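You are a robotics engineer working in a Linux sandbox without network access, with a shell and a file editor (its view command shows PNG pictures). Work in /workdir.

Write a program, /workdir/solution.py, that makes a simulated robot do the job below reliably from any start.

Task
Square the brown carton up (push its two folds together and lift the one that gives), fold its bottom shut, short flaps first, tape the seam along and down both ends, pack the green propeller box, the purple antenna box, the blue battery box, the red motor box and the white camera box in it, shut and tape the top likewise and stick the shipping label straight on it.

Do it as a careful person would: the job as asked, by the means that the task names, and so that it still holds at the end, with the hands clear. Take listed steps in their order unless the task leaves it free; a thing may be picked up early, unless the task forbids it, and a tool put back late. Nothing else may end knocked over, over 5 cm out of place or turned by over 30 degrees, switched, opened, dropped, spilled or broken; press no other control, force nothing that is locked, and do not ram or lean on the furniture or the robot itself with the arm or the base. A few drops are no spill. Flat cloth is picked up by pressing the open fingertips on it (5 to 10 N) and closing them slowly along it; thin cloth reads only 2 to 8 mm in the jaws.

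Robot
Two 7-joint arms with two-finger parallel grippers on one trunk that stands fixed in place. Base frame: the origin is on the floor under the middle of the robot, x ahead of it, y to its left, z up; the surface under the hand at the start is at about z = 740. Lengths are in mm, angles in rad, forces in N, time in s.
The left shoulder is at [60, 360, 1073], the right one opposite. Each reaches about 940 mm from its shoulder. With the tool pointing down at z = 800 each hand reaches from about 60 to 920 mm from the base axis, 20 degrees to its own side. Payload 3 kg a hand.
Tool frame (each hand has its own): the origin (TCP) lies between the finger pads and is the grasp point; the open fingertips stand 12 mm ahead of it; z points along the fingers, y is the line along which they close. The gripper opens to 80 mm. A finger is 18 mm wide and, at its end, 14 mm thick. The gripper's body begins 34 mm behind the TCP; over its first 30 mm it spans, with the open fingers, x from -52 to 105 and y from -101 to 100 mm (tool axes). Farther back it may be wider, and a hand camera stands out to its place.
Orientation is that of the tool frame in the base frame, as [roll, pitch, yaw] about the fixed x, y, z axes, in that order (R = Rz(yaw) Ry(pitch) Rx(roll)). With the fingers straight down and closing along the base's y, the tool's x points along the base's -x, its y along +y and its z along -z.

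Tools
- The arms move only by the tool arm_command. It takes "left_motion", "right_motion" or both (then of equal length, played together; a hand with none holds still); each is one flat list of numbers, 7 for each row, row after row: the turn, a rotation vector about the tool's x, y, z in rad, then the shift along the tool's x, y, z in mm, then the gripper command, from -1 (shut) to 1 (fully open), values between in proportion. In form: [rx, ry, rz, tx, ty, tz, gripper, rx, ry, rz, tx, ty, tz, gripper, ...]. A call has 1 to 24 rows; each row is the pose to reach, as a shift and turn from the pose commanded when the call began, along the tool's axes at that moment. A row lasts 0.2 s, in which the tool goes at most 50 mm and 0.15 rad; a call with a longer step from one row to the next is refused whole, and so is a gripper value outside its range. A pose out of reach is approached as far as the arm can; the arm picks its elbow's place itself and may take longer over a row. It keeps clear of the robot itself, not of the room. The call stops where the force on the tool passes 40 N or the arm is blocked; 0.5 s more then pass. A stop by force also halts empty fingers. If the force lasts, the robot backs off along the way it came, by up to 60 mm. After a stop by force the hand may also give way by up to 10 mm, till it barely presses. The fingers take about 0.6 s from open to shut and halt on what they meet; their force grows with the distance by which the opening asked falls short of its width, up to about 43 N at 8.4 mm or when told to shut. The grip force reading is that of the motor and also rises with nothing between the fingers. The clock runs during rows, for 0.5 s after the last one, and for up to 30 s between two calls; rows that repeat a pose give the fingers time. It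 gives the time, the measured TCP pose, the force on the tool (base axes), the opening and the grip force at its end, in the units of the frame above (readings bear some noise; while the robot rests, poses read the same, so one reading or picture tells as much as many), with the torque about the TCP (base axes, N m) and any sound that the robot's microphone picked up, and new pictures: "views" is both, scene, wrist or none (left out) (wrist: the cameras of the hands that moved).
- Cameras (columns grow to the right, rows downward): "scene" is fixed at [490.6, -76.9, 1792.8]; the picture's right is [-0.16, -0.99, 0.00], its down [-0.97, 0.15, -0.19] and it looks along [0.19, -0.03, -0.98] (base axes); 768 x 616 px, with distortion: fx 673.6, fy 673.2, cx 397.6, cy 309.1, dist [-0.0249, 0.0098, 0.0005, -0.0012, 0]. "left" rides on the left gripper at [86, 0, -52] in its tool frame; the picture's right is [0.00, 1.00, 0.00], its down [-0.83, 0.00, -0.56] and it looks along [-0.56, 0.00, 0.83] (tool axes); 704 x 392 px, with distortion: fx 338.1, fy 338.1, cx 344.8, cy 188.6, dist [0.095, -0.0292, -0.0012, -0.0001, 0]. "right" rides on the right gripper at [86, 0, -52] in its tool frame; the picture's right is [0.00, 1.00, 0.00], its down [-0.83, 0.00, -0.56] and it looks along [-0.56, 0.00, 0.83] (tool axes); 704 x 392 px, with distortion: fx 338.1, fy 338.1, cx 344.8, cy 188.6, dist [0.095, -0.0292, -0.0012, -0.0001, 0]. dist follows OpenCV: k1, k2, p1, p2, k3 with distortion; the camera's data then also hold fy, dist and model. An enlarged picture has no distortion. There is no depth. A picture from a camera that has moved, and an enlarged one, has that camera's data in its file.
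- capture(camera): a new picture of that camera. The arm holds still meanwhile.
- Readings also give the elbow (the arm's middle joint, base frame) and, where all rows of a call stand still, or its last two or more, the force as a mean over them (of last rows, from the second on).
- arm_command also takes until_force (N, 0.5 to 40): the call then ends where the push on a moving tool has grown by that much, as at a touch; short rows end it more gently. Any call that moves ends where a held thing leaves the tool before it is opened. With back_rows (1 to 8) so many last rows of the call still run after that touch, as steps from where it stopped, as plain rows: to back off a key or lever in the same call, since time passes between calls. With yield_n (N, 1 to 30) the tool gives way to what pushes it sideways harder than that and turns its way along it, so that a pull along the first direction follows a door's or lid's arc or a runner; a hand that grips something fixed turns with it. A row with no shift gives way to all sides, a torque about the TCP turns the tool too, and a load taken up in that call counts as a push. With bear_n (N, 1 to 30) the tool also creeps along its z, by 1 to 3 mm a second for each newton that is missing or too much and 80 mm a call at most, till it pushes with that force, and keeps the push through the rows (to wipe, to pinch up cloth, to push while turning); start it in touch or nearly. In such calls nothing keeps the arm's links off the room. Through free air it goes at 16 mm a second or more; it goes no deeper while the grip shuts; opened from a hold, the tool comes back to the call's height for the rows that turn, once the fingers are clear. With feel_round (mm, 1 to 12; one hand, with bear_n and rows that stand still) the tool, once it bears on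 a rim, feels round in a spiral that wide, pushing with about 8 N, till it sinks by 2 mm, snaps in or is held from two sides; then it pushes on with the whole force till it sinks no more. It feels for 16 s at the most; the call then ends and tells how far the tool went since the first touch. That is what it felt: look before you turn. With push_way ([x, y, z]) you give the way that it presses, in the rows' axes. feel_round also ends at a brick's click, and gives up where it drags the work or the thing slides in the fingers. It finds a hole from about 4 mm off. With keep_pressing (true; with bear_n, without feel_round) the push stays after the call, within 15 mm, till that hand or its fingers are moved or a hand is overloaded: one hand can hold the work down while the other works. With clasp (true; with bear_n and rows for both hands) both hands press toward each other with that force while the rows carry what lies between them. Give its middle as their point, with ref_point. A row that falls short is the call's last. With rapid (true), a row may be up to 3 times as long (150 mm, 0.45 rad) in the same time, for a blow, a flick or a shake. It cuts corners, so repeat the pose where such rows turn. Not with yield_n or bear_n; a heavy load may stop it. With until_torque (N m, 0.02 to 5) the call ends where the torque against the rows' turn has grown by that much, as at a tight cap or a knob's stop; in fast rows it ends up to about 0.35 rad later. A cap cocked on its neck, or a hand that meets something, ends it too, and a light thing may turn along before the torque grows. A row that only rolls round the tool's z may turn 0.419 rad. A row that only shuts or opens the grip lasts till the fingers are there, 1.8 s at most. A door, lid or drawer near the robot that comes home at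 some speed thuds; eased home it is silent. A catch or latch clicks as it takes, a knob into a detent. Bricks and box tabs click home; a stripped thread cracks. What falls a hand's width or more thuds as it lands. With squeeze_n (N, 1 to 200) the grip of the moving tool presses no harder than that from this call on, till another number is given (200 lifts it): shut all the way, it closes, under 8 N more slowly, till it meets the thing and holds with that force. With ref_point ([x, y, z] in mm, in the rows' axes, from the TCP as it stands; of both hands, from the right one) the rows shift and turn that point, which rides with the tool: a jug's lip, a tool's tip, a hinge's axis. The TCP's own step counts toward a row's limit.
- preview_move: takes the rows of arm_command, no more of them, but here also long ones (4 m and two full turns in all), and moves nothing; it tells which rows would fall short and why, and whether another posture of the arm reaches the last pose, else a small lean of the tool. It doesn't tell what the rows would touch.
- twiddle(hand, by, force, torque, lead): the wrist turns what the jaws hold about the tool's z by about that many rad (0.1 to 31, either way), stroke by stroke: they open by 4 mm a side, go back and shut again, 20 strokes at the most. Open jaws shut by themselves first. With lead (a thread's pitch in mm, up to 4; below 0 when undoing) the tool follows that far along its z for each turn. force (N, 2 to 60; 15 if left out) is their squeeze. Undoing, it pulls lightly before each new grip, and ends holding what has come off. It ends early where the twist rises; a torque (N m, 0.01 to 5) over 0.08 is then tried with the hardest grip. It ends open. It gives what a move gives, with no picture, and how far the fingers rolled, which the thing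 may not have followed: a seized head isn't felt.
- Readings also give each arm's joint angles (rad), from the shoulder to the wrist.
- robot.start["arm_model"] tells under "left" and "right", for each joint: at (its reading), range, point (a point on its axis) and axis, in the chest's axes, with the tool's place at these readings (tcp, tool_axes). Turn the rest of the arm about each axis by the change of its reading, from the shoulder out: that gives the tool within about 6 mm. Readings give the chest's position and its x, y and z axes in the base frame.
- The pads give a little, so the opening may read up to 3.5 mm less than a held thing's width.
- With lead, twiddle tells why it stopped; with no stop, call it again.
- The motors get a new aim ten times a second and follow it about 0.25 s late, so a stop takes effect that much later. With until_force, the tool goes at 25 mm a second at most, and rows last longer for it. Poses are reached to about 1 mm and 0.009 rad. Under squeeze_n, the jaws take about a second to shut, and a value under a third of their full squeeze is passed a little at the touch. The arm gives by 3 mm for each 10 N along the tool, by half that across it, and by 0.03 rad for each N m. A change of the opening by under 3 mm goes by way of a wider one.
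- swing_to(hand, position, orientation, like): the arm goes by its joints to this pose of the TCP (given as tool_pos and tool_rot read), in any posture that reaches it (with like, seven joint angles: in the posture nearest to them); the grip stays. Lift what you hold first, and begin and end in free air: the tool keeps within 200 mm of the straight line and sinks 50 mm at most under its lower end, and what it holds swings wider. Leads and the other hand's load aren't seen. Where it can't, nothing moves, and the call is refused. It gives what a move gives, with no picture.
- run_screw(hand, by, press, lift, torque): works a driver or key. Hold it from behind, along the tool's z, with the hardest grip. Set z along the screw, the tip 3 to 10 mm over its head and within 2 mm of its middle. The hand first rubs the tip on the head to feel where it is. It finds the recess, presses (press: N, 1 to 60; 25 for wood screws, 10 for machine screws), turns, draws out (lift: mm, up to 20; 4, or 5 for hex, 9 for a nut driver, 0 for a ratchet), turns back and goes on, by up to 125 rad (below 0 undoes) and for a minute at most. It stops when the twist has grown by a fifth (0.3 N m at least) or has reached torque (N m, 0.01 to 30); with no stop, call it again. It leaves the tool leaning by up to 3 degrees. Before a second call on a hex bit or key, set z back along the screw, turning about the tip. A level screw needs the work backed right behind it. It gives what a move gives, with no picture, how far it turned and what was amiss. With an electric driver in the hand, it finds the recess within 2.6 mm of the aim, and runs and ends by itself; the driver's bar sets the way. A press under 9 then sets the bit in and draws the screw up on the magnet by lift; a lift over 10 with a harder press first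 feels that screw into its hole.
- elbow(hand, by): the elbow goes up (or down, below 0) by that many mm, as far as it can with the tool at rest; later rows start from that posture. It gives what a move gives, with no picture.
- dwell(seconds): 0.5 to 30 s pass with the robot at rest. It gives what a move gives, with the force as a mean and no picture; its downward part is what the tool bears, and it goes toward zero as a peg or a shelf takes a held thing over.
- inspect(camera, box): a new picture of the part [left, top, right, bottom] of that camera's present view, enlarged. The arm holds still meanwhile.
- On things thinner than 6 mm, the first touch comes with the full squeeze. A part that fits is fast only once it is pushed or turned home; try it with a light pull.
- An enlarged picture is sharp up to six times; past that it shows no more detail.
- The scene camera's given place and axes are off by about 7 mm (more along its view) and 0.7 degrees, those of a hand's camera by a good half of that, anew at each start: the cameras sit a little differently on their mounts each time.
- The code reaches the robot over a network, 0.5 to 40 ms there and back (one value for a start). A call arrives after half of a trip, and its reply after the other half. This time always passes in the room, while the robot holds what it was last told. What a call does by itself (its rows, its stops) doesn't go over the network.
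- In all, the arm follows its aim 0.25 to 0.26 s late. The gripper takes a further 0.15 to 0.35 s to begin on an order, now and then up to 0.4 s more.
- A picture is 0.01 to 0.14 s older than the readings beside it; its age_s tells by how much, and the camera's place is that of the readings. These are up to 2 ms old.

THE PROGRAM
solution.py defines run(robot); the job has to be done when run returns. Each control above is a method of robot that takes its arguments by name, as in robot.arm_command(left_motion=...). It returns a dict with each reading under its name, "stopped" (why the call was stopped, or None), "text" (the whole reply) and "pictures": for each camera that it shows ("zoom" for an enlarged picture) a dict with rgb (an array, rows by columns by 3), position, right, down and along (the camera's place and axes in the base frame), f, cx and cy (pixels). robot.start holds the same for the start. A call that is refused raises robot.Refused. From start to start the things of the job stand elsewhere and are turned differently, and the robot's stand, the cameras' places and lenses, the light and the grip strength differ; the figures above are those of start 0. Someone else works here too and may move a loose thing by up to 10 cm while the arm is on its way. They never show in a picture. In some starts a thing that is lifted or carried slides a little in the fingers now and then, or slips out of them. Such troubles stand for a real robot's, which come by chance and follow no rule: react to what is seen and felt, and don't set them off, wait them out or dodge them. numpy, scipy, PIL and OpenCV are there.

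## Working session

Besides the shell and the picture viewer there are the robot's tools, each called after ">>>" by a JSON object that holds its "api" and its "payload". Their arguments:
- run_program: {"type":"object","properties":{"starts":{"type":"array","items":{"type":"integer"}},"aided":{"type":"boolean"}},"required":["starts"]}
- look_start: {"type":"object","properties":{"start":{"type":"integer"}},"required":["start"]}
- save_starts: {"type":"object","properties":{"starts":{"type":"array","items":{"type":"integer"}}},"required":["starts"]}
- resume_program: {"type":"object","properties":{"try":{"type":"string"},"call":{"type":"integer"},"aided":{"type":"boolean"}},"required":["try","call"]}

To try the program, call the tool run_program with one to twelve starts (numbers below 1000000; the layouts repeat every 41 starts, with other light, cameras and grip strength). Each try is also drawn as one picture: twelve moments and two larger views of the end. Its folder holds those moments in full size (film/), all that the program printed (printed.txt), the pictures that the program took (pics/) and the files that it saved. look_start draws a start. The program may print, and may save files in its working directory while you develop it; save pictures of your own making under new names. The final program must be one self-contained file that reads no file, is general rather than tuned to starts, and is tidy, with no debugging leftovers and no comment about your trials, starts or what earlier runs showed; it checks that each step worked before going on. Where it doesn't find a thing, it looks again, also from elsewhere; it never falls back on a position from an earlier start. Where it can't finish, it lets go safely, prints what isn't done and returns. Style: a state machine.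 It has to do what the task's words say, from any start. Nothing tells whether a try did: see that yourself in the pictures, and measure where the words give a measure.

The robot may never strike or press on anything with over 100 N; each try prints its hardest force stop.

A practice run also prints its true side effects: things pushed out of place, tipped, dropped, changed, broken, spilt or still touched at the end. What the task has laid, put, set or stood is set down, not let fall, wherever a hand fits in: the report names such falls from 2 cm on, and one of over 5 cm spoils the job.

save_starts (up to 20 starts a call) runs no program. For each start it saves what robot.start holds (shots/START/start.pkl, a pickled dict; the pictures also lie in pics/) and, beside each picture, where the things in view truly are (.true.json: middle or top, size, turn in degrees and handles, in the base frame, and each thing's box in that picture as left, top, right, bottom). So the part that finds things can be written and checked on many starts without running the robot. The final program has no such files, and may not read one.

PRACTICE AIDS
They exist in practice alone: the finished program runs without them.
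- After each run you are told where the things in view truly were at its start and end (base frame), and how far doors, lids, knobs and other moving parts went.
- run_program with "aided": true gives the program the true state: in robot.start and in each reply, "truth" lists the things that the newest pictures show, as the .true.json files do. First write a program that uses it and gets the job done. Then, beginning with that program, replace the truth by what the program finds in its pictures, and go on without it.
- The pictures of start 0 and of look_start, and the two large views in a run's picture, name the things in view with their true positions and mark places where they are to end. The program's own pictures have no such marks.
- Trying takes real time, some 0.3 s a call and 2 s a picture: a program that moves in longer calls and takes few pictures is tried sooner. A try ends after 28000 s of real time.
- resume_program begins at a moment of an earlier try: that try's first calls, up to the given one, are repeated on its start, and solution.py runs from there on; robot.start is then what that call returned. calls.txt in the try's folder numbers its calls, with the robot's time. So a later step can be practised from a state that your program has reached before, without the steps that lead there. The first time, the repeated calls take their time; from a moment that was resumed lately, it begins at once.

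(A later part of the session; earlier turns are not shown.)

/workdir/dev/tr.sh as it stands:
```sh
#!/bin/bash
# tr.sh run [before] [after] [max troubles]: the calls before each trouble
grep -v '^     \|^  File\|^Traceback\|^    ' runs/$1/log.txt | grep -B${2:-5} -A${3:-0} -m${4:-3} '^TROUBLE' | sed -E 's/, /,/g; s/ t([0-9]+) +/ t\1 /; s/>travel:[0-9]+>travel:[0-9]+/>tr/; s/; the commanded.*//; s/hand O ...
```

View /tmp/a.png

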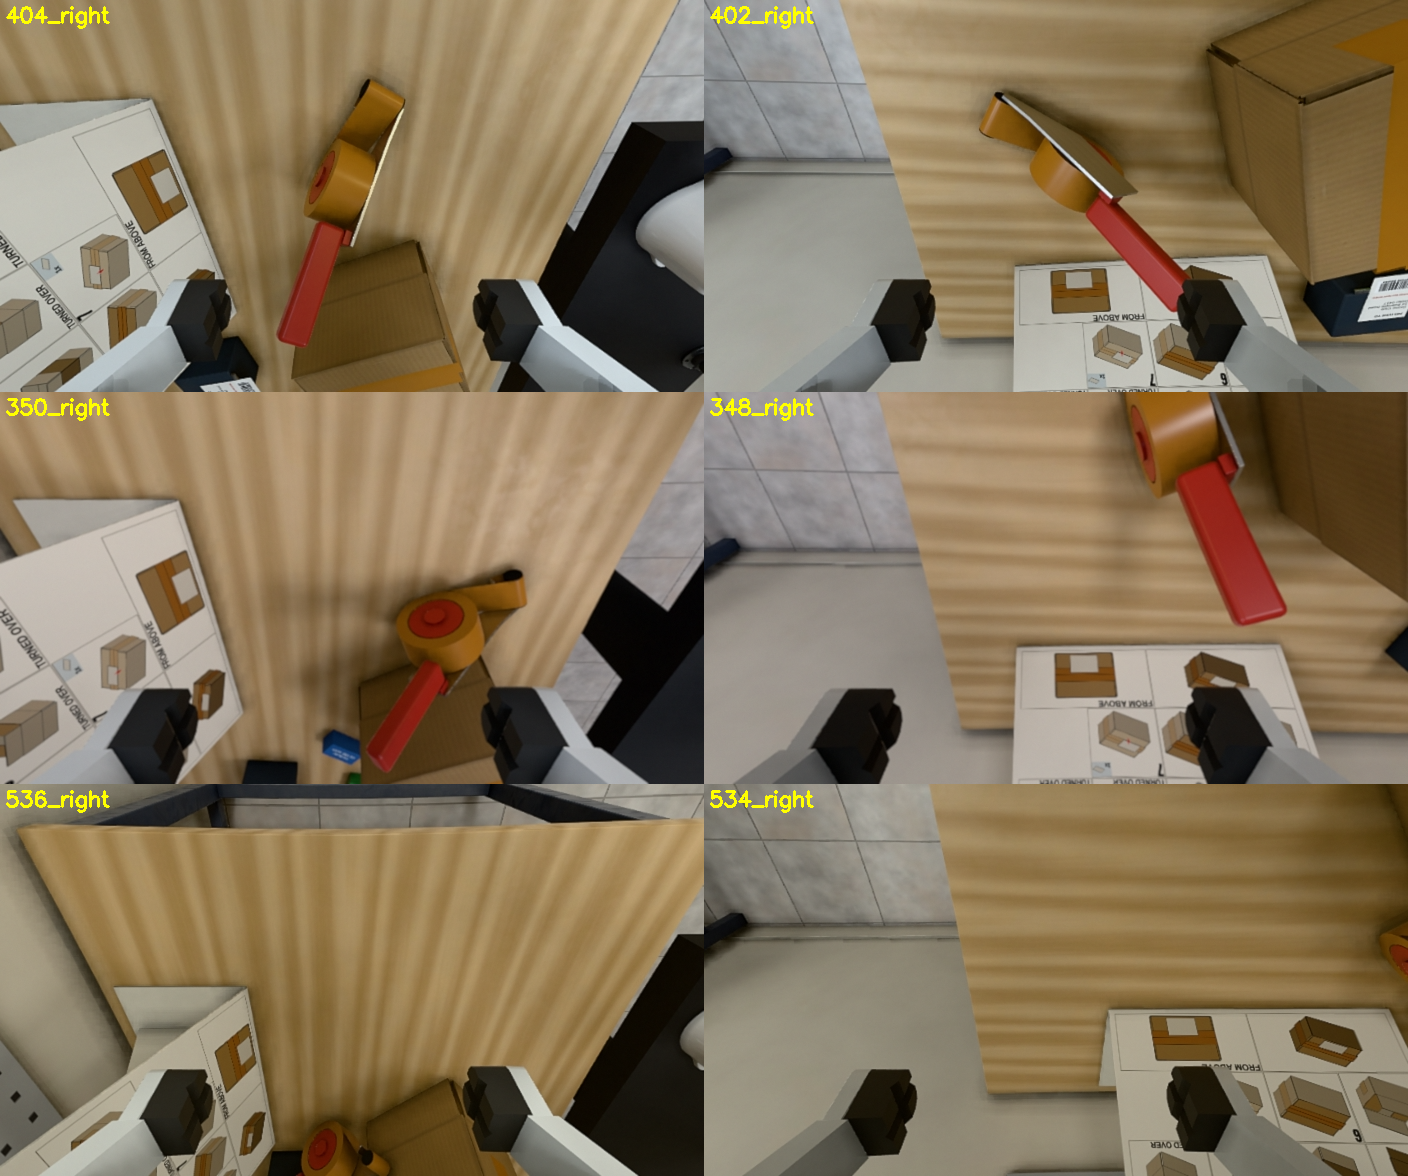

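```bash
cd /workdir; Q=1 W=250 bash dev/tr.sh 079_start35 5 0 4 | tail -22 | sed -E 's/fetch_gun:[0-9]+>//'; awk '/MOVE gun 180 \[486/,0' runs/079_start35/log.txt | grep -E "^[0-9]+ " | head -12 | sed -E 's/, /,/g; s/fetch_gun:[0-9]+>//' | cut -c1-210
```

```text
TROUBLE fetch_gun Trouble('found no way to get at the gun')
--
248 t473 capture make:1852>reach_for:1804>find:1796>pictures_from:1726 right
249 t476 make:1852>reach_for:1809>tr | R [771.6,-233.7,930.1] F[0.1,0.4,0.1] o3.3 q[0.28,0.55,-0.11,1.78,-0.03,0.46,0.22]
250 t477 make:1856>press_and_slide:1841 | R [812.2,-234.4,822.2] F[0.4,0.4,0.0] o3.3 q[0.26,0.86,-0.1,1.56,-0.01,0.39,0.24]
251 t478 make:1856>press_and_slide:1842>touch:1267 | R [811.5,-233.5,813.5] F[-0.5,0.3,0.9] o3.3 q[0.26,0.87,-0.1,1.55,-0.01,0.38,0.24] STOP stopped in row 5 (right hand): the force on the tool changed by as much as was asked
252 t482 make:1856>press_and_slide:1845>bear:1272 | R [781.8,-232.1,814.2] F[1.1,0.0,1.0] o3.3 q[0.27,0.8,-0.1,1.71,-0.01,0.27,0.24] TEXT the right forearm leant on something,up to 46 N // HP: 45 N STOP stopped in row 13 (right hand): 
TROUBLE fetch_gun Trouble('stopped in row 13 (right hand): the arm was blocked (forearm on something outside)
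--
264 t504 make:1852>reach_for:1803>tr | R [753.1,-228.6,931.9] F[0.3,-0.3,0.1] o3.2 q[0.31,0.5,-0.13,1.86,-0.02,0.44,0.22] TEXT HP: 45 N
265 t504 capture make:1852>reach_for:1804>find:1793 right
266 t506 make:1856>press_and_slide:1841 | R [799.1,-228.7,819.7] F[0.1,0.3,-0.5] o3.2 q[0.27,0.83,-0.1,1.62,0.0,0.35,0.2] TEXT HP: 45 N
267 t508 make:1856>press_and_slide:1842>touch:1267 | R [798.9,-230.8,813.3] F[-0.1,0.5,0.9] o3.2 q[0.26,0.84,-0.1,1.62,0.01,0.34,0.2] TEXT HP: 45 N STOP stopped in row 5 (right hand): the force on the tool changed by as much as was ask
268 t512 make:1856>press_and_slide:1845>bear:1272 | R [743.1,-229.5,814.7] F[1.1,0.7,0.4] o3.2 q[0.3,0.71,-0.11,1.88,0.0,0.18,0.22] TEXT the right forearm leant on something,up to 45 N // HP: 45 N STOP stopped in row 18 (right hand): t
TROUBLE fetch_gun Trouble('stopped in row 18 (right hand): the arm was blocked (forearm on something outside)
--
386 t719 make:1852>reach_for:1804>find:1796>pictures_from:1725>tr>rise:1287 | R [403.7,-453.0,1108.9] F[0.0,-0.6,-0.2] o47.9 q[-0.08,-0.82,-0.26,2.75,0.03,0.93,-0.7] TEXT HP: 45 N
387 t720 make:1852>reach_for:1804>find:1796>pictures_from:1725>tr | R [365.5,-438.8,1097.7] F[-0.2,0.2,0.0] o79.8 q[-0.22,-0.78,-0.03,2.69,-0.02,1.23,-0.23] TEXT HP: 45 N
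388 t720 capture make:1852>reach_for:1804>find:1796>pictures_from:1726 right
389 t723 make:1852>reach_for:1809>tr | R [402.1,-456.7,891.1] F[0.3,0.3,0.5] o47.9 q[0.3,-0.3,-0.63,3.0,0.35,0.13,-1.08] TEXT HP: 45 N
390 t726 make:1858>pick_up:1819 | R [433.2,-444.4,803.2] F[0.0,0.0,-0.9] o47.9 q[1.88,-0.45,-2.04,2.78,1.02,-0.23,-1.7] TEXT HP: 45 N STOP stopped in row 3 (right hand): the force on the tool passed its limit at 40 N (the readings are 
TROUBLE fetch_gun Trouble('stopped in row 3 (right hand): the force on the tool passed its limit at 40 N (the readings are from after the stop)
384 t717  make:1852>reach_for:1803>travel:1722>travel:1319 | R [404.9,-453.2,891.9] F[0.2,0.1,0.6] o47.9 q[0.32,-0.29,-0.64,3.0,0.36,0.14,-1.07] TEXT hardest press of base,trunk or arm so far: 45 N
385 t717 capture make:1852>reach_for:1804>find:1793>look:770>capture:763 right
386 t719  make:1852>reach_for:1804>find:1796>pictures_from:1725>travel:1722>travel:1314>rise:1287 | R [403.7,-453.0,1108.9] F[0.0,-0.6,-0.2] o47.9 q[-0.08,-0.82,-0.26,2.75,0.03,0.93,-0.7] TEXT hardest press of 
387 t720  make:1852>reach_for:1804>find:1796>pictures_from:1725>travel:1722>travel:1319 | R [365.5,-438.8,1097.7] F[-0.2,0.2,0.0] o79.8 q[-0.22,-0.78,-0.03,2.69,-0.02,1.23,-0.23] TEXT hardest press of base,trun
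388 t720 capture make:1852>reach_for:1804>find:1796>pictures_from:1726>look:770>capture:763 right
389 t723  make:1852>reach_for:1809>travel:1722>travel:1319 | R [402.1,-456.7,891.1] F[0.3,0.3,0.5] o47.9 q[0.3,-0.3,-0.63,3.0,0.35,0.13,-1.08] TEXT hardest press of base,trunk or arm so far: 45 N
390 t726  make:1858>pick_up:1819 | R [433.2,-444.4,803.2] F[0.0,0.0,-0.9] o47.9 q[1.88,-0.45,-2.04,2.78,1.02,-0.23,-1.7] TEXT hardest press of base,trunk or arm so far: 45 N STOP stopped in row 3 (right hand): 
391 t726  let_go:1928>withdraw:1910 | R [423.5,-448.1,836.9] F[0.0,-0.3,-0.7] o47.9 q[1.67,-0.21,-1.8,2.83,1.11,-0.02,-1.68] TEXT hardest press of base,trunk or arm so far: 45 N
392 t727  let_go:1928>withdraw:1910 | L [499.3,478.0,1145.7] F[-0.2,0.0,-0.5] o79.7 q[-0.55,-0.34,0.25,2.22,0.09,1.24,-1.38] TEXT hardest press of base,trunk or arm so far: 45 N
393 t730  let_go:1928>leave:1919>travel:1314>rise:1287 | R [422.8,-447.6,1109.5] F[0.5,0.3,0.0] o47.9 q[1.99,0.94,-2.47,2.64,0.87,1.27,-1.33] TEXT hardest press of base,trunk or arm so far: 45 N
394 t735 swing_to let_go:1928>leave:1919>travel:1317>swing:1342 | R [499.8,-580.6,1160.0] F[0.5,-0.2,-0.3] o47.9 q[-0.42,-0.22,-0.04,2.08,-0.01,1.28,-1.51] TEXT hardest press of base,trunk or arm so far: 45 N
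395 t736  let_go:1928>leave:1919>travel:1319 | R [500.8,-579.8,1109.7] F[-0.8,-0.2,-0.4] o80.0 q[-0.42,-0.19,-0.04,2.18,-0.01,1.15,-1.5] TEXT hardest press of base,trunk or arm so far: 45 N
```

```bash
cd /workdir; wc -l src/*; cat src/10_geometry.py src/20_shapes.py
```

```text
   142 src/10_geometry.py
   144 src/20_shapes.py
   524 src/30_vision.py
   359 src/40_paths.py
   180 src/50_arms.py
   314 src/60_planning.py
   705 src/70_job.py
  2368 total
"""Erect a flat carton, tape its bottom, pack five boxes, tape its top and label it.

Lengths are in mm, angles in degrees and forces in N, in the robot's base frame.
The file has five parts: geometry, shapes of the things, vision, arms, and the job's state machine.
"""
import functools
import itertools
import math
from collections import Counter, namedtuple

import cv2
import numpy as np
from scipy.spatial.transform import Rotation

# ---------------------------------------------------------------- geometry

X, Y, Z = np.eye(3)
TABLE = 740.0
HANDS = ('left', 'right')
SIDE = {'left': 1, 'right': -1}


def unit(v):
    v = np.asarray(v, float)
    return v / np.linalg.norm(v, axis=-1, keepdims=True)


def rot(axis, degrees):
    """The matrix of a turn about a unit axis."""
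    x, y, z = axis
    c, s = math.cos(math.radians(degrees)), math.sin(math.radians(degrees))
    k = 1 - c
    return np.array([[c + x * x * k, x * y * k - z * s, x * z * k + y * s],
                     [x * y * k + z * s, c + y * y * k, y * z * k - x * s],
                     [x * z * k - y * s, y * z * k + x * s, c + z * z * k]])


def wrap(angle, period=360):
    return (angle + period / 2) % period - period / 2


def at_height(point, z):
    return np.array([point[0], point[1], z], float)


class Place(namedtuple('Place', 'x y yaw')):
    """A place and heading on the table. Calling it maps local x, y and the height z to the base frame."""

    @property
    def axes(self):
        cos, sin = math.cos(math.radians(self.yaw)), math.sin(math.radians(self.yaw))
        return np.array([[cos, -sin, 0], [sin, cos, 0], [0, 0, 1]])

    @property
    def xy(self):
        return np.array([self.x, self.y])

    def __call__(self, x=0.0, y=0.0, z=0.0):
        return self.all(np.array([x, y, z], float))

    def all(self, points):
        return points @ self.axes.T + [self.x, self.y, 0]

    def local(self, point):
        return (np.asarray(point) - self()) @ self.axes

    def moved(self, x=0.0, y=0.0, turn=0.0):
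        return Place(*self(x, y)[:2], self.yaw + turn)

    def toward(self, other, share):
        return Place(*(np.array(self) + (np.array(other) - self) * share))

    def gap(self, other):
        return float(np.linalg.norm(self.xy - other.xy))

    def near(self, other, gap, turn):
        return self.gap(other) < gap and abs(wrap(self.yaw - other.yaw)) < turn


class Block:
    """A cuboid, given by its centre, half sizes and axes."""

    def __init__(self, centre, half, axes=np.eye(3), colour=None):
        self.centre, self.half = np.asarray(centre, float), np.asarray(half, float)
        self.axes, self.colour = axes, colour

    @classmethod
    def spanning(cls, xs, ys, zs, colour=None):
        ends = np.sort(np.array([xs, ys, zs], float))
        return cls(ends.mean(1), (ends[:, 1] - ends[:, 0]) / 2, colour=colour)

    def carried(self, origin, axes):
        return Block(origin + axes @ self.centre, self.half, axes @ self.axes, self.colour)

    def grown(self, by):
        return Block(self.centre, np.maximum(self.half + by, 0.1), self.axes, self.colour)

    def corners(self):
        return self.centre + (CORNERS * self.half) @ self.axes.T

    def edges(self):
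        return self.corners()[EDGES]

    def distance(self, points):
        """Signed distance of points from the surface."""
        out = np.abs((points - self.centre) @ self.axes) - self.half
        return np.linalg.norm(np.maximum(out, 0), axis=-1) + np.minimum(out.max(-1), 0)

    def blocks_sight(self, eye, points, reach=1.0):
        """Whether the lines from the eye to the points pass through, within that share of their length."""
        start, way = (eye - self.centre) @ self.axes, (points - eye) @ self.axes
        way = np.where(np.abs(way) < 1e-9, 1e-9, way)
        a, b = (-self.half - start) / way, (self.half - start) / way
        enter, leave = np.minimum(a, b).max(-1), np.maximum(a, b).min(-1)
        return (enter < leave) & (enter < reach) & (leave > 0)


CORNERS = np.array(list(itertools.product((-1, 1), repeat=3)))
EDGES = np.array([(i, i | bit) for i in range(8) for bit in (1, 2, 4) if not i & bit])


def sample_lines(lines, spacing):
    """Points along line segments, as (segment number, share of its length)."""
    counts = np.round(np.linalg.norm(lines[:, 1] - lines[:, 0], axis=1) / spacing).astype(int)
    which = np.repeat(np.arange(len(lines)), counts)
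    share = (np.arange(len(which)) - np.repeat(np.cumsum(counts) - counts, counts) + 0.5) / counts[which]
    return which, share


def points_on(lines, which, share):
    return lines[which, 0] + (lines[which, 1] - lines[which, 0]) * share[:, None]


def outline(corners):
    corners = np.asarray(corners, float)
    return list(zip(corners, np.roll(corners, -1, 0)))


def circle(x, y, z, radius, count=20):
    turn = np.linspace(0, 2 * np.pi, count, endpoint=False)
    return np.column_stack([x + radius * np.cos(turn), y + radius * np.sin(turn), np.full(count, z)])


# ---------------------------------------------------------------- shapes of the things

CARD = 3.6                      # thickness of the card
HALF_LONG, HALF_SHORT = 106.8, 76.8     # from the carton's middle to the middle of a wall
FLAP = 75.0
LONG_HINGE, SHORT_HINGE = 50.5, 46.9    # from half the walls' height to the flaps' hinges
SHUT, AJAR = (90, 90, 90, 90), (90, 90, 50, 50)     # the angles of flaps that lie flat, and that have sprung back
MIDDLE = {'inverted': TABLE + 126.2, 'upright': TABLE + 52.2}    # half the walls' height
BOXES = {'green': (104, 36, 24), 'purple': (88, 28, 26), 'blue': (72, 38, 32),
         'red': (44, 44, 34), 'white': (40, 40, 32)}
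LABEL_HEIGHT = TABLE + 75
# The tape gun in its own frame: the nose along +x, the side plate at -z.
HANDLE = Block.spanning((-152, -25), (-28.6, -6.6), (-13, 13), 'red')
GUN_HULL = [HANDLE, Block.spanning((-50, 154), (-64, -15), (-29, 29)), Block.spanning((-18, 90), (-15, 62), (-29, 29))]
ROLL, ROLLER = np.array([36, 8, 0]), np.array([142, -51, 0])
ROLLER_RADIUS = 12.0
# The ways in which the gun can lie: the height of its origin, its slope and its roll. Then the roll of the hand that
# tips it toward the first of them, and the height at which that hand can let go.
Lie = namedtuple('Lie', 'height slope roll tip release')
READY = Lie(29, 0, 0, 0, 29)
GUN_LIES = [READY, Lie(27, 0, 180, 75, 100), Lie(49, 21, -90, 50, 70), Lie(46, 6.7, 90, -50, 66)]


class Shape:
    """What a thing looks like about its place: solid blocks, further edges and spots of known colour.

    The hull is the room that it takes, and the tops are points at which a finger can drag it.
    """

    def __init__(self, blocks=(), lines=(), spots=(), hull=None, spacing=8, tops=()):
        self.blocks, self.spots, self.spacing, self.tops = list(blocks), list(spots), spacing, tops
        self.lines = np.concatenate([b.edges() for b in blocks] + [np.reshape(lines, (-1, 2, 3))])
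        self.hull = self.blocks if hull is None else hull


def box_shape(colour, size):
    length, width, height = size
    return Shape([Block([0, 0, TABLE + height / 2], [length / 2, width / 2, height / 2], colour=colour)], spacing=4,
                 tops=[(x, 0, TABLE + height) for x in (0, 16 - length / 2, length / 2 - 16)])


def flat_shape():
    """The folded carton: the short panel lies on top at +y, the long one at -y."""
    low, high = TABLE + 7.5, TABLE + 12
    lines = [([-125.5, -180, high], [125.5, -180, high]), ([-122, 180, low], [122, 180, low])]
    for s in (-1, 1):
        lines += [([s * 125.5, -180, high], [s * 125.5, 28, high]), ([s * 122, 32, high - 2], [s * 122, 180, low])]
        lines += [([s * 52, y, high - 1], [s * 122, y, high - 1]) for y in (28, 28, 32, 32)]
    inside = [(x, y, high) for x in (-105, 0, 105) for y in (-160, -60, 80, 160)]
    return Shape(lines=lines, spots=[('brown', np.array(inside, float))],
                 hull=[Block.spanning((-126, 126), (-183, 183), (TABLE, high + 1))])


def carton_shape(attitude, flaps=(0, 0, 0, 0), skew=0.0):
    """The opened carton, its long walls along x when it stands and along y when it lies.

    The upper flaps at -x, +x, -y and +y, the first four blocks, are bent inward by the given angles.
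    """
    lean = rot(Z, -skew)
    sides = [(X * s * HALF_LONG, lean @ rot(Z, 90 - 90 * s), 73, SHORT_HINGE) for s in (-1, 1)]
    sides += [(lean @ Y * s * HALF_SHORT, rot(Z, 90 * s), 105, LONG_HINGE) for s in (-1, 1)]
    below = 0 if attitude == 'upright' else FLAP
    blocks = []
    for (centre, axes, half, hinge), angle in zip(sides, flaps):
        bent = rot(Y, -angle)
        blocks.append(Block(Z * hinge + bent @ Z * FLAP / 2, (CARD / 2, half, FLAP / 2), bent).carried(centre, axes))
    for centre, axes, half, hinge in sides:
        blocks.append(Block(centre - Z * below / 2, (CARD / 2, half + 2, hinge + below / 2), axes))
    if attitude == 'lying':
        middle = TABLE + CARD / 2 + HALF_SHORT * np.cos(np.radians(skew))
        return Shape([b.carried(Z * middle, np.column_stack([Y, Z, X])) for b in blocks], spacing=10)
    return Shape([b.carried(Z * MIDDLE[attitude], np.eye(3)) for b in blocks], spacing=10)


def gun_frame(lie):
    return (TABLE + lie.height) * Z, rot(Y, -lie.slope) @ rot(X, lie.roll)


def gun_shape(lie):
    """The tape gun as it shows from above."""
    origin, axes = gun_frame(lie)
    hub = origin + axes @ ROLL

    def upper(parts):
        """Those of some points or lines that lie above the roll's middle."""
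        parts = origin + np.array(parts) @ axes.T
        return parts[parts[..., 2].reshape(len(parts), -1).min(1) > hub[2]]

    plate = [(x, y, -28) for x, y in ((-36, 22), (66, 22), (144, -48), (138, -58), (100, -48), (-35, -31))]
    lines = outline(plate) + outline(circle(*ROLLER[:2], 25, ROLLER_RADIUS, 10))
    for radius in (37, 54):
        lines += outline(circle(*ROLL[:2], 25, radius)) + outline(circle(*ROLL[:2], -25, radius))[1:9]
    spots = [('orange', upper([*circle(*ROLL[:2], 25, 46, 12), *circle(*ROLL[:2], -25, 46, 12)[1:6]]))]
    spots += [('red', upper(circle(*ROLL[:2], 25, 27, 12)))] * (lie == READY)
    return Shape([HANDLE.carried(origin, axes)], upper(lines), spots, [b.carried(origin, axes) for b in GUN_HULL],
                 spacing=6, tops=[hub + (54 if lie.slope else 28) * Z])


def feeder_shape():
    """The label on its feeder, the free end at -x."""
    body = Block.spanning((-18, 88), (-58, 58), (TABLE, LABEL_HEIGHT - 1.5))
    label = Block.spanning((-50, 50), (-31, 31), (LABEL_HEIGHT - 0.2, LABEL_HEIGHT), 'white')
    beside = [(x, y, LABEL_HEIGHT) for x, y in ((0, 45), (0, -45), (40, 45), (40, -45), (70, 35), (70, 0), (70, -35))]
    return Shape([body, label], spots=[('dark', np.array(beside))], spacing=6,
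                 hull=[Block.spanning((-27, 91), (-60, 60), (TABLE, LABEL_HEIGHT)), label])


def label_shape(z):
    return Shape([Block([0, 0, z], [50, 31, .1], colour='white')], spacing=5)


def board_shape():
    """The instruction board, its foot along y at x = 0."""
    axes = rot(Y, 28)
    face = Block(Z * TABLE + axes @ [1, 0, 148], (1, 210, 148), axes, 'white')
    return Shape([face], spacing=12, hull=[face.grown(2), Block.spanning((100, 193), (-210, 210), (TABLE, TABLE + 200))])


def shirts_shape():
    pile = Block.spanning((-122, 122), (-108, 108), (TABLE, TABLE + 62), 'orange')
    return Shape([pile], spacing=15, hull=[pile.grown(6)])


def pads_shape(opening):
    """Edges of the dark finger pads, in the tool's frame."""
    lines = []
    for s in (-1, 1):
        face, back = s * (opening / 2 + 2), s * (opening / 2 + 9.2)
        lines += [([9.2, back, 9.3], [9.2, back, -4.3]), ([9.2, back - s * .3, -4.3], [-9.2, back - s * .3, -4.3]),
                  ([9.2, face, 10], [9.2, back - s, 10]), ([-9.2, face, -4.3], [-9.2, back, -4.3])]
    return np.array(lines, float)


def finger_blocks(opening):
    """The fingers, a little enlarged, in the tool's frame."""
    blocks = []
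    for s in (-1, 1):
        face = opening / 2
        blocks += [Block.spanning((-11, 11), (s * (face - 2), s * (face + 16)), (-8, 13)),
                   Block.spanning((-12, 12), (s * (face + 4), s * (face + 22)), (-14, -2)),
                   Block.spanning((-12, 12), (s * (face + 6), s * (face + 29)), (-36, -9))]
    return blocks
```

```bash
cd /workdir; cat src/40_paths.py
```

```text
# ---------------------------------------------------------------- hand poses and paths

DOWN = np.diag([-1.0, 1.0, -1.0])       # fingers down, closing along y, the camera toward -x
SHOULDERS = {hand: np.array([60, 360 * SIDE[hand], 1073]) for hand in HANDS}
CAMERA = np.array([86, 0, -52.0])       # in the tool's frame
GAZE = unit([-.45, 0, .89])             # the middle of the picture's part above the fingers
HIGH = TABLE + 370                      # clear of everything on the table
LOW_WAY = TABLE + 300                   # the same, unless the carton stands on its open flaps
GUN_GRIP = np.array([-40, -17.6, 0])    # in the gun's frame
GUN_TILT = 18.0                         # of the hand on the gun: the handle then rests against it and cannot droop
FAR_WALL = HALF_LONG + CARD / 2 + ROLLER_RADIUS     # the roller's x on an end wall
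FAR_LEAN, NEAR_LEAN = -11.0, -66.0      # of the gun at the end walls: even a weak grip then bears the roller's push
CUTTING_LEAN = -29.0                    # brings the blade to the near wall
WALL_TAPE = 50.0                        # how far down the end walls the tape goes
STAND_OFFSET = 42.0                     # of the clasp from the lying carton's middle, upward
FLIP_OFFSET = 21.0                      # of the clasp from half the walls' height, toward the top
# Heights and openings at the label: the hand rises as it shuts, so that the lower pad follows the free end's swing.
PINCH = ((3.5, 23), (3.5, 23), (7, 15), (10.5, 8), (14, 0), (14, 0), (14, 0))


class Pose(namedtuple('Pose', 'point axes opening', defaults=[None])):
    """A pose of a tool; an opening of None leaves the fingers as they are."""

    def shifted(self, by):
        return self._replace(point=self.point + by)

    def back(self, by):
        return self.shifted(-by * self.axes[:, 2])

    def raised(self, z):
        return self._replace(point=at_height(self.point, max(z, self.point[2])))

    def righted(self, degrees):
        """Turned so that the fingers point more downward; level fingers turn by the whole angle."""
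        turn = Rotation.from_rotvec(np.cross(Z, self.axes[:, 2]) * np.radians(degrees))
        return self._replace(axes=turn.as_matrix() @ self.axes)

    def opened(self, opening):
        return self._replace(opening=opening)

    def toward(self, other, share):
        turn = Rotation.from_matrix(self.axes.T @ other.axes).as_rotvec()
        return Pose(self.point + (other.point - self.point) * share,
                    self.axes @ Rotation.from_rotvec(turn * share).as_matrix(), other.opening)

    def within(self, place):
        return Pose(place.all(self.point), place.axes @ self.axes, self.opening)

    def carried(self, old, new):
        """The same pose relative to a thing that went from one place to another."""
        return Pose(old.local(self.point), old.axes.T @ self.axes, self.opening).within(new)


def fingertip(point, axes, opening=None, x=0.0, y=0.0):
    """The pose that brings the spot (x, y) of the fingertips' plane to a point."""
    return Pose(np.asarray(point, float) - axes @ [x, y, 12], axes, opening)


def downward(azimuth=0.0, pitch=0.0):
    return rot(Z, azimuth) @ rot(Y, pitch) @ DOWN


def sideways(hand, lean, twist=0.0):
    """The hand comes from its own side, leaning by this much from upright, the camera on top."""
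    return rot(Y, twist) @ rot(X, -SIDE[hand] * lean) @ downward(90 * SIDE[hand])


def gaze(point, axes, distance):
    """The pose from which the hand's camera sees a point."""
    return Pose(point - axes @ (CAMERA + GAZE * distance), axes, 80)


def azimuth_of(axes):
    return np.degrees(np.arctan2(-axes[0, 1], axes[1, 1]))


def easy_posture(hand, pose):
    """The joint angles (rad) that reach a pose with the elbow about on top, and how strained they are."""
    s, z = SIDE[hand], pose.axes[:, 2]
    last = np.linspace(-3.35, 1.8, 52)
    out = -np.outer(np.cos(last), pose.axes[:, 0]) - s * np.outer(np.sin(last), pose.axes[:, 1])
    hinge = np.outer(np.cos(last), pose.axes[:, 1]) - s * np.outer(np.sin(last), pose.axes[:, 0])
    wrist = pose.back(207).point - 88 * out - SHOULDERS[hand]
    span, level = np.linalg.norm(wrist, axis=1), np.hypot(wrist[:, 0], wrist[:, 1])
    dip = np.arccos(np.minimum((span ** 2 + 47600) / (786 * span), 1)) + .21 - np.arcsin(wrist[:, 2] / span)
    ahead = wrist * [1, 1, 0] / level[:, None]
    forearm = ahead * np.cos(dip)[:, None] - np.outer(np.sin(dip), Z)
    over = ahead * np.sin(dip)[:, None] + np.outer(np.cos(dip), Z)
    roll = -s * np.arctan2((hinge * over).sum(1), ahead[:, 0] * hinge[:, 1] - ahead[:, 1] * hinge[:, 0])
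    bend = np.arctan2((forearm * out).sum(1), forearm @ z)
    strain = np.abs((forearm * hinge).sum(1)) + np.maximum(np.abs(roll) - 2.3, 0) + np.maximum(-.15 - bend, 0)
    strain += np.maximum(260 - span, 0) / 100 + np.maximum(span - 712, 0) / 20
    k = np.argmin(strain + .08 * np.abs(roll))
    return np.array([-s * np.arctan2(wrist[k, 1], wrist[k, 0]), .1, 0, 2.1, roll[k], bend[k], last[k]]), strain[k]


def wrist_turn(hand, joints):
    """The turn from the forearm to the tool."""
    return Rotation.from_euler('ZYZ', joints[4:] * [-SIDE[hand], 1, -SIDE[hand]])


def reach_left(hand, pose):
    """How much farther the arm could stretch."""
    x, y, z = (SHOULDERS[hand] - pose.back(207).point) @ pose.axes
    return 715 - np.hypot(np.hypot(x, y) - 88, z)


def drawn_in(hand, pose):
    """The pose, shifted toward the shoulder as far as needed to reach it."""
    while reach_left(hand, pose) < 15:
        pose = pose.shifted(10 * unit(at_height(SHOULDERS[hand] - pose.point, 0)))
    return pose


def hand_balls(pose):
    """The hand and wrist as rows of centre and radius."""
    half = (80 if pose.opening is None else pose.opening) / 2
    balls = [(0, y, z, 22) for y in (-79, -52, -26, 0, 26, 52, 79) for z in (-56, -84)]
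    balls += [(-34, 0, -60, 20), (50, 0, -72, 18), (91, 0, -62, 24), (0, 0, -132, 50), (0, 0, -215, 95)]
    for s in (-1, 1):
        balls += [(0, s * (half + 7), 4, 8), (0, s * (half + 13), -11, 11), (0, s * (half + 14), -26, 12)]
        balls += [(x, s * 93, -42, 9) for x in (-11, 11)]
    balls = np.array(balls, float)
    balls[:, :3] = pose.point + balls[:, :3] @ pose.axes.T
    return balls


def forearm_balls(hand, pose):
    """The forearm's broad end, which stands off from the tool's axis toward the shoulder."""
    point, z = pose.back(207).point, pose.axes[:, 2]
    hinge = unit(np.cross(z, SHOULDERS[hand] - point))
    return np.array([(*(point + 88 * np.cross(hinge, z) + along * hinge), 60) for along in (-85, 0, 85)])


def arm_balls(hand, pose):
    return np.vstack([hand_balls(pose), forearm_balls(hand, pose)])


def between_balls(some, others):
    return np.min(np.linalg.norm(some[:, None, :3] - others[:, :3], axis=-1) - some[:, None, 3] - others[:, 3])


def block_balls(blocks, spacing=25):
    """Points on the edges of blocks, as balls without radius."""
    lines = np.concatenate([b.edges() for b in blocks])
    points = np.vstack([points_on(lines, *sample_lines(lines, spacing)), *(b.corners() for b in blocks)])
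    return np.column_stack([points, np.zeros(len(points))])


def balls_along(poses):
    return np.vstack([hand_balls(pose) for pose in poses])


def balls_within(balls, place):
    return np.column_stack([place.all(balls[:, :3]), balls[:, 3]])


def clearance(balls, blocks):
    return min((np.min(b.distance(balls[:, :3]) - balls[:, 3]) for b in blocks), default=np.inf)


def fold_pose(hand, angle, lift, bite):
    """A hand at its fold of the flat carton, opened to an angle, in the flat carton's frame.

    With a lift of 0 the long panel lies on the table, with 1 the two folds are level.
    """
    opened = np.radians(angle)
    rise = lift * np.arctan2(150 * np.sin(opened), 210 + 150 * np.cos(opened))
    hinge = np.array([0, -30, TABLE + np.interp(angle, [10, 60], [4.0, 6.6])])
    left = hinge + 210 * np.array([0, np.cos(rise), np.sin(rise)])
    right = hinge + 150 * np.array([0, -np.cos(opened - rise), np.sin(opened - rise)])
    inward = unit(right - left) * bite
    if hand == 'left':
        lean = np.clip(angle - np.degrees(rise) - 15, 8, np.interp(lift, [.3, 1], [35, 75]))
        return fingertip(left + inward, rot(X, -lean) @ downward(-90), 50, -9)
    return fingertip(right - inward, rot(X, np.interp(angle, [10, 60], [8, 30])) @ downward(90), 50, -9)


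def squaring_path(hand):
    """Push the folds together, lift the one that gives, go on past square and come back."""
    stages = [(angle, np.clip((angle - 15) / 30, 0, 1)) for angle in (2, 2, 5, 8, 11, *range(15, 136, 5))]
    stages += [(angle, 1) for angle in range(130, 109, -5)] + [(105, .8), (105, .6), (102, .4), (100, .3), (96, .2)]
    return [fold_pose(hand, angle, lift, np.interp(angle, [8, 25, 40], [9, 2, 0])) for angle, lift in stages]


def clasp_pose(hand, half, z, twist, lean=68):
    """A hand with both fingertips on a wall that is half a width from the middle."""
    return fingertip([0, SIDE[hand] * (half + 9 * abs(np.cos(np.radians(lean)))), z], sideways(hand, lean, twist), 60)


def flip_pose(hand, half, z, twist):
    return clasp_pose(hand, half, z, twist, np.interp(abs(twist), [0, 180], [68, 122]))


def short_flap_pose(hand, attitude, inward, up, roll=15):
    """One finger at a short flap, inward and up from its hinge. The left hand has the flap at +x."""
    s = SIDE[hand]
    axes = rot(Y, roll * s) @ (downward(-90) if attitude == 'inverted' else downward(-90 * s, -12))
    point = [s * (HALF_LONG - inward), 0, MIDDLE[attitude] + SHORT_HINGE + up]
    return fingertip(point, axes, 80, y=-40 * s * np.sign(axes[0, 1]))


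def short_flap_path(hand, attitude):
    """Fold a short flap in. The empty carton's flaps are bent far past flat, so that they stay down."""
    stages = [(-38, 115, 5), (-38, 48, 5), (-25, 48, 8), (0, 44), (20, 32), (29, 15), (29, 0), (29, -9)]
    if attitude == 'inverted':
        stages += [(29, -15), (24, -30, 10), (18, -32, 7), (14, -32, 5), (10, -32, 3.5), (6, -32, 2),
                   *[(2, -32, 0)] * 4, (20, -25, 10), (29, -10)]
    return [short_flap_pose(hand, attitude, *stage) for stage in stages + [(29, 20), (20, 60, 10), (0, 115, 5)]]


def holding_path():
    """The left hand's fingers take the two short top flaps down, one after the other.

    The gap between these flaps is as wide as the open fingers, so the hand first leans to the one at +x.
    """
    stages = [(70, 110, 15), (70, 62, 15), (66, 52, 15), (52, 38, 15), (43, 28, 15), (45, 18, 11), (54, 1, 0)]
    return [fingertip([x, 45, MIDDLE['upright'] + SHORT_HINGE + up], rot(Y, tilt) @ downward(-90, -10), 80, y=54)
            for x, up, tilt in stages]


def long_flap_pose(hand, attitude, angle, radius, off=0.0, x=82.0, inside=False):
    """The fingertips on the long flap at the hand's side, which is bent inward by an angle."""
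    s = SIDE[hand]
    bent = rot(X, s * angle)
    normal = bent @ Y * (-s if inside else s)
    axes = downward(-90 * s, -22) if inside else sideways(hand, 65)
    hinge = np.array([x, s * HALF_SHORT, MIDDLE[attitude] + LONG_HINGE])
    point = hinge + bent @ Z * radius + normal * (CARD / 2 + 9 * abs(axes[:, 0] @ normal) + off)
    return fingertip(point, axes, 40 if inside else 6)


def spreading_path(hand):
    """Bend a long top flap far outward from the inside, so that it stays out of the hand's way."""
    stages = [(0, 150, 20), (0, 100, 20), (0, 68, 20)]
    stages += [(-angle, np.interp(angle, [0, 45, 90], [68, 62, 54])) for angle in range(0, 151, 10)]
    stages += [(-angle, 54) for angle in range(135, 50, -15)] + [(-40, 150)]
    return [long_flap_pose(hand, 'upright', *stage, x=0, inside=True) for stage in stages]


def closing_path(hand, attitude, angle, x=82.0):
    """Come behind a long flap that stands at an angle, and bend it flat."""
    if angle < -25:
        stages = [(-60, 160), (angle - 25, 105), (angle - 33, 60)]
    else:
        stages = [(0, 130, 60), (0, 45, 40), (min(angle, 45), 45, 18)]
    bends = np.linspace(max(stages[-1][0], -100), 90, int(90 - stages[-1][0]) // 10 + 1)
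    stages += [(bend, np.interp(bend, [0, 50], [62 if angle < -25 else 45, 45])) for bend in bends] + [(90, 45, -2)]
    return [long_flap_pose(hand, attitude, *stage, x=x) for stage in stages]


def top_of(attitude):
    return MIDDLE[attitude] + LONG_HINGE + CARD / 2


def catching_pose(attitude, angle, off=0.0, up=0.0):
    """The left hand bends its long flap with one finger, leaning away from the right arm."""
    point = np.array([-80, HALF_SHORT, MIDDLE[attitude] + LONG_HINGE + up]) + rot(X, angle) @ [0, CARD / 2 + off, 39]
    return fingertip(point, rot(X, -18) @ DOWN, 80, y=40)


def straddle_pose(attitude):
    """The left hand presses a finger on each long flap."""
    return fingertip([-80, 0, top_of(attitude) - 6], downward(0, -8), 80)


def steady_pose(attitude, up, out=0.0):
    """The left hand holds the carton down beside the seam."""
    return fingertip([10, 55 + out, top_of(attitude) + up], sideways('left', 65), 50, -9)


def gun_pose(x, z, lean, y=0.0):
    """The right hand with the gun's roller at this place; the handle leans toward +x by the angle."""
    gun = rot(Y, lean) @ np.column_stack([-Z, X, -Y])
    return Pose(np.array([x, y, z]) + gun @ (GUN_GRIP - ROLLER), gun @ downward(0, -GUN_TILT))


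def gun_balls(pose):
    """The gun in the hand."""
    rims = [circle(*centre[:2], face, radius, count) for face in (-27, 27)
            for centre, radius, count in ((ROLL, 54, 12), (ROLLER, ROLLER_RADIUS, 6))]
    points = np.vstack([*rims, HANDLE.corners()]) - GUN_GRIP
    return np.column_stack([pose.point + points @ downward(0, -GUN_TILT) @ pose.axes.T, np.full(len(points), 3)])


def gun_grasp(lie=READY, opening=60):
    """The right hand at the handle of the lying gun; it keeps farther from a roll that stands on edge."""
    origin, axes = gun_frame(lie)
    return Pose(origin + axes @ (GUN_GRIP - (10 if lie.slope else 0) * X), downward(0, -GUN_TILT - 1 - lie.slope), opening)


def handle_grasps(lie):
    """Ways to hold the lying gun for sliding it, the most upright first."""
    origin, axes = gun_frame(lie)
    return [Pose(origin + axes @ [x, GUN_GRIP[1], 0], downward(azimuth, pitch), 48).raised(TABLE + 20)
            for pitch in (0, -20, 20, 35) for x in (-85, -125) for azimuth in (0, 180)]


def gun_way(grasp, place, x, y):
    """The way just over the table on which the gun is turned nose down, its roller ending at x, y from the carton."""
    poses = [grasp.toward(gun_pose(x, TABLE, 0, y).within(place), share) for share in np.linspace(0, 1, 9)]
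    return [pose.shifted((TABLE + 25 - gun_balls(pose)[:, 2].min()) * Z) for pose in poses]


def label_pinch_pose():
    """The left hand's jaws over and under the label's free end, in the feeder's frame."""
    return fingertip([-35, 0, LABEL_HEIGHT], rot(Y, -55) @ downward(-90), 34)


def label_laying_pose(x, up, opening=None):
    return fingertip([x, 38, top_of('upright') + up], rot(Y, -42) @ downward(-90), opening)


def work_poses():
    """The poses that bound the work round the carton's spot, in its frame: by hand, and with the gun."""
    poses = {}
    for hand in HANDS:
        poses[hand] = [flip_pose(hand, half, MIDDLE['upright'] + FLIP_OFFSET, 0) for half in (75, 110)]
        poses[hand] += spreading_path(hand)[12:19:3] + closing_path(hand, 'upright', -75)[:5]
        poses[hand] += short_flap_path(hand, 'upright')[:3]
        poses[hand] += [clasp_pose(hand, half, MIDDLE['inverted'], 45).shifted(STAND_OFFSET * X) for half in (105, 140)]
    taping = [gun_pose(x, top_of(attitude) + up, lean) for attitude in MIDDLE for x, up, lean in (
        (FAR_WALL + 14, -WALL_TAPE, FAR_LEAN), (FAR_WALL + 14, 20, -10), (99, 24, 0),
        (-FAR_WALL - 12, -12, NEAR_LEAN), (-FAR_WALL - 4, -WALL_TAPE, NEAR_LEAN))]
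    return poses, taping


def within_reach(hand, pose):
    """Whether an arm can come down to a pose without strain."""
    poses = pose, pose.back(70), drawn_in(hand, pose.back(70).raised(LOW_WAY))
    return all(reach_left(hand, pose) > 12 and easy_posture(hand, pose)[1] < .15 for pose in poses)


def grasps(hand, place, size, pitches, rolls, at_end=False):
    """Ways to take a box, each with a measure of its awkwardness.

    At its end, a box is held by the top edge and hangs low once the hand is upright.
    """
    for quarter, pitch, roll in itertools.product(range(4), pitches, rolls):
        along, across = size[:2] if quarter % 2 == 0 else size[1::-1]
        if across > 50:
            continue
        turned = place.moved(turn=90 * quarter)
        axes = turned.axes @ rot(X, roll) @ downward(0, pitch)
        if at_end:
            pose = Pose(turned(along / 2, 0, TABLE + size[2]) + axes @ [4, 0, 1], axes, across + 24)
        else:
            pose = Pose(turned(z=TABLE + size[2] - 1), axes, across + 24)
        if within_reach(hand, pose):
            yield pose, abs(pitch) / 6 + abs(roll) + abs(wrap(turned.yaw + 90 * SIDE[hand])) / 60


def presses(hand, place, tops):
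    """Ways to set an edge of the shut fingers on a thing, each with a measure of its awkwardness."""
    for top, azimuth, pitch in itertools.product(tops, range(-180, 180, 30), (-20, 20, -32, 32, 45)):
        pose = fingertip(place(*top), downward(azimuth, pitch), 4, -9 * np.sign(pitch))
        if within_reach(hand, pose):
            yield pose, abs(top[0]) / 2 + abs(pitch) / 6 + abs(wrap(azimuth + 90 * SIDE[hand])) / 60
```

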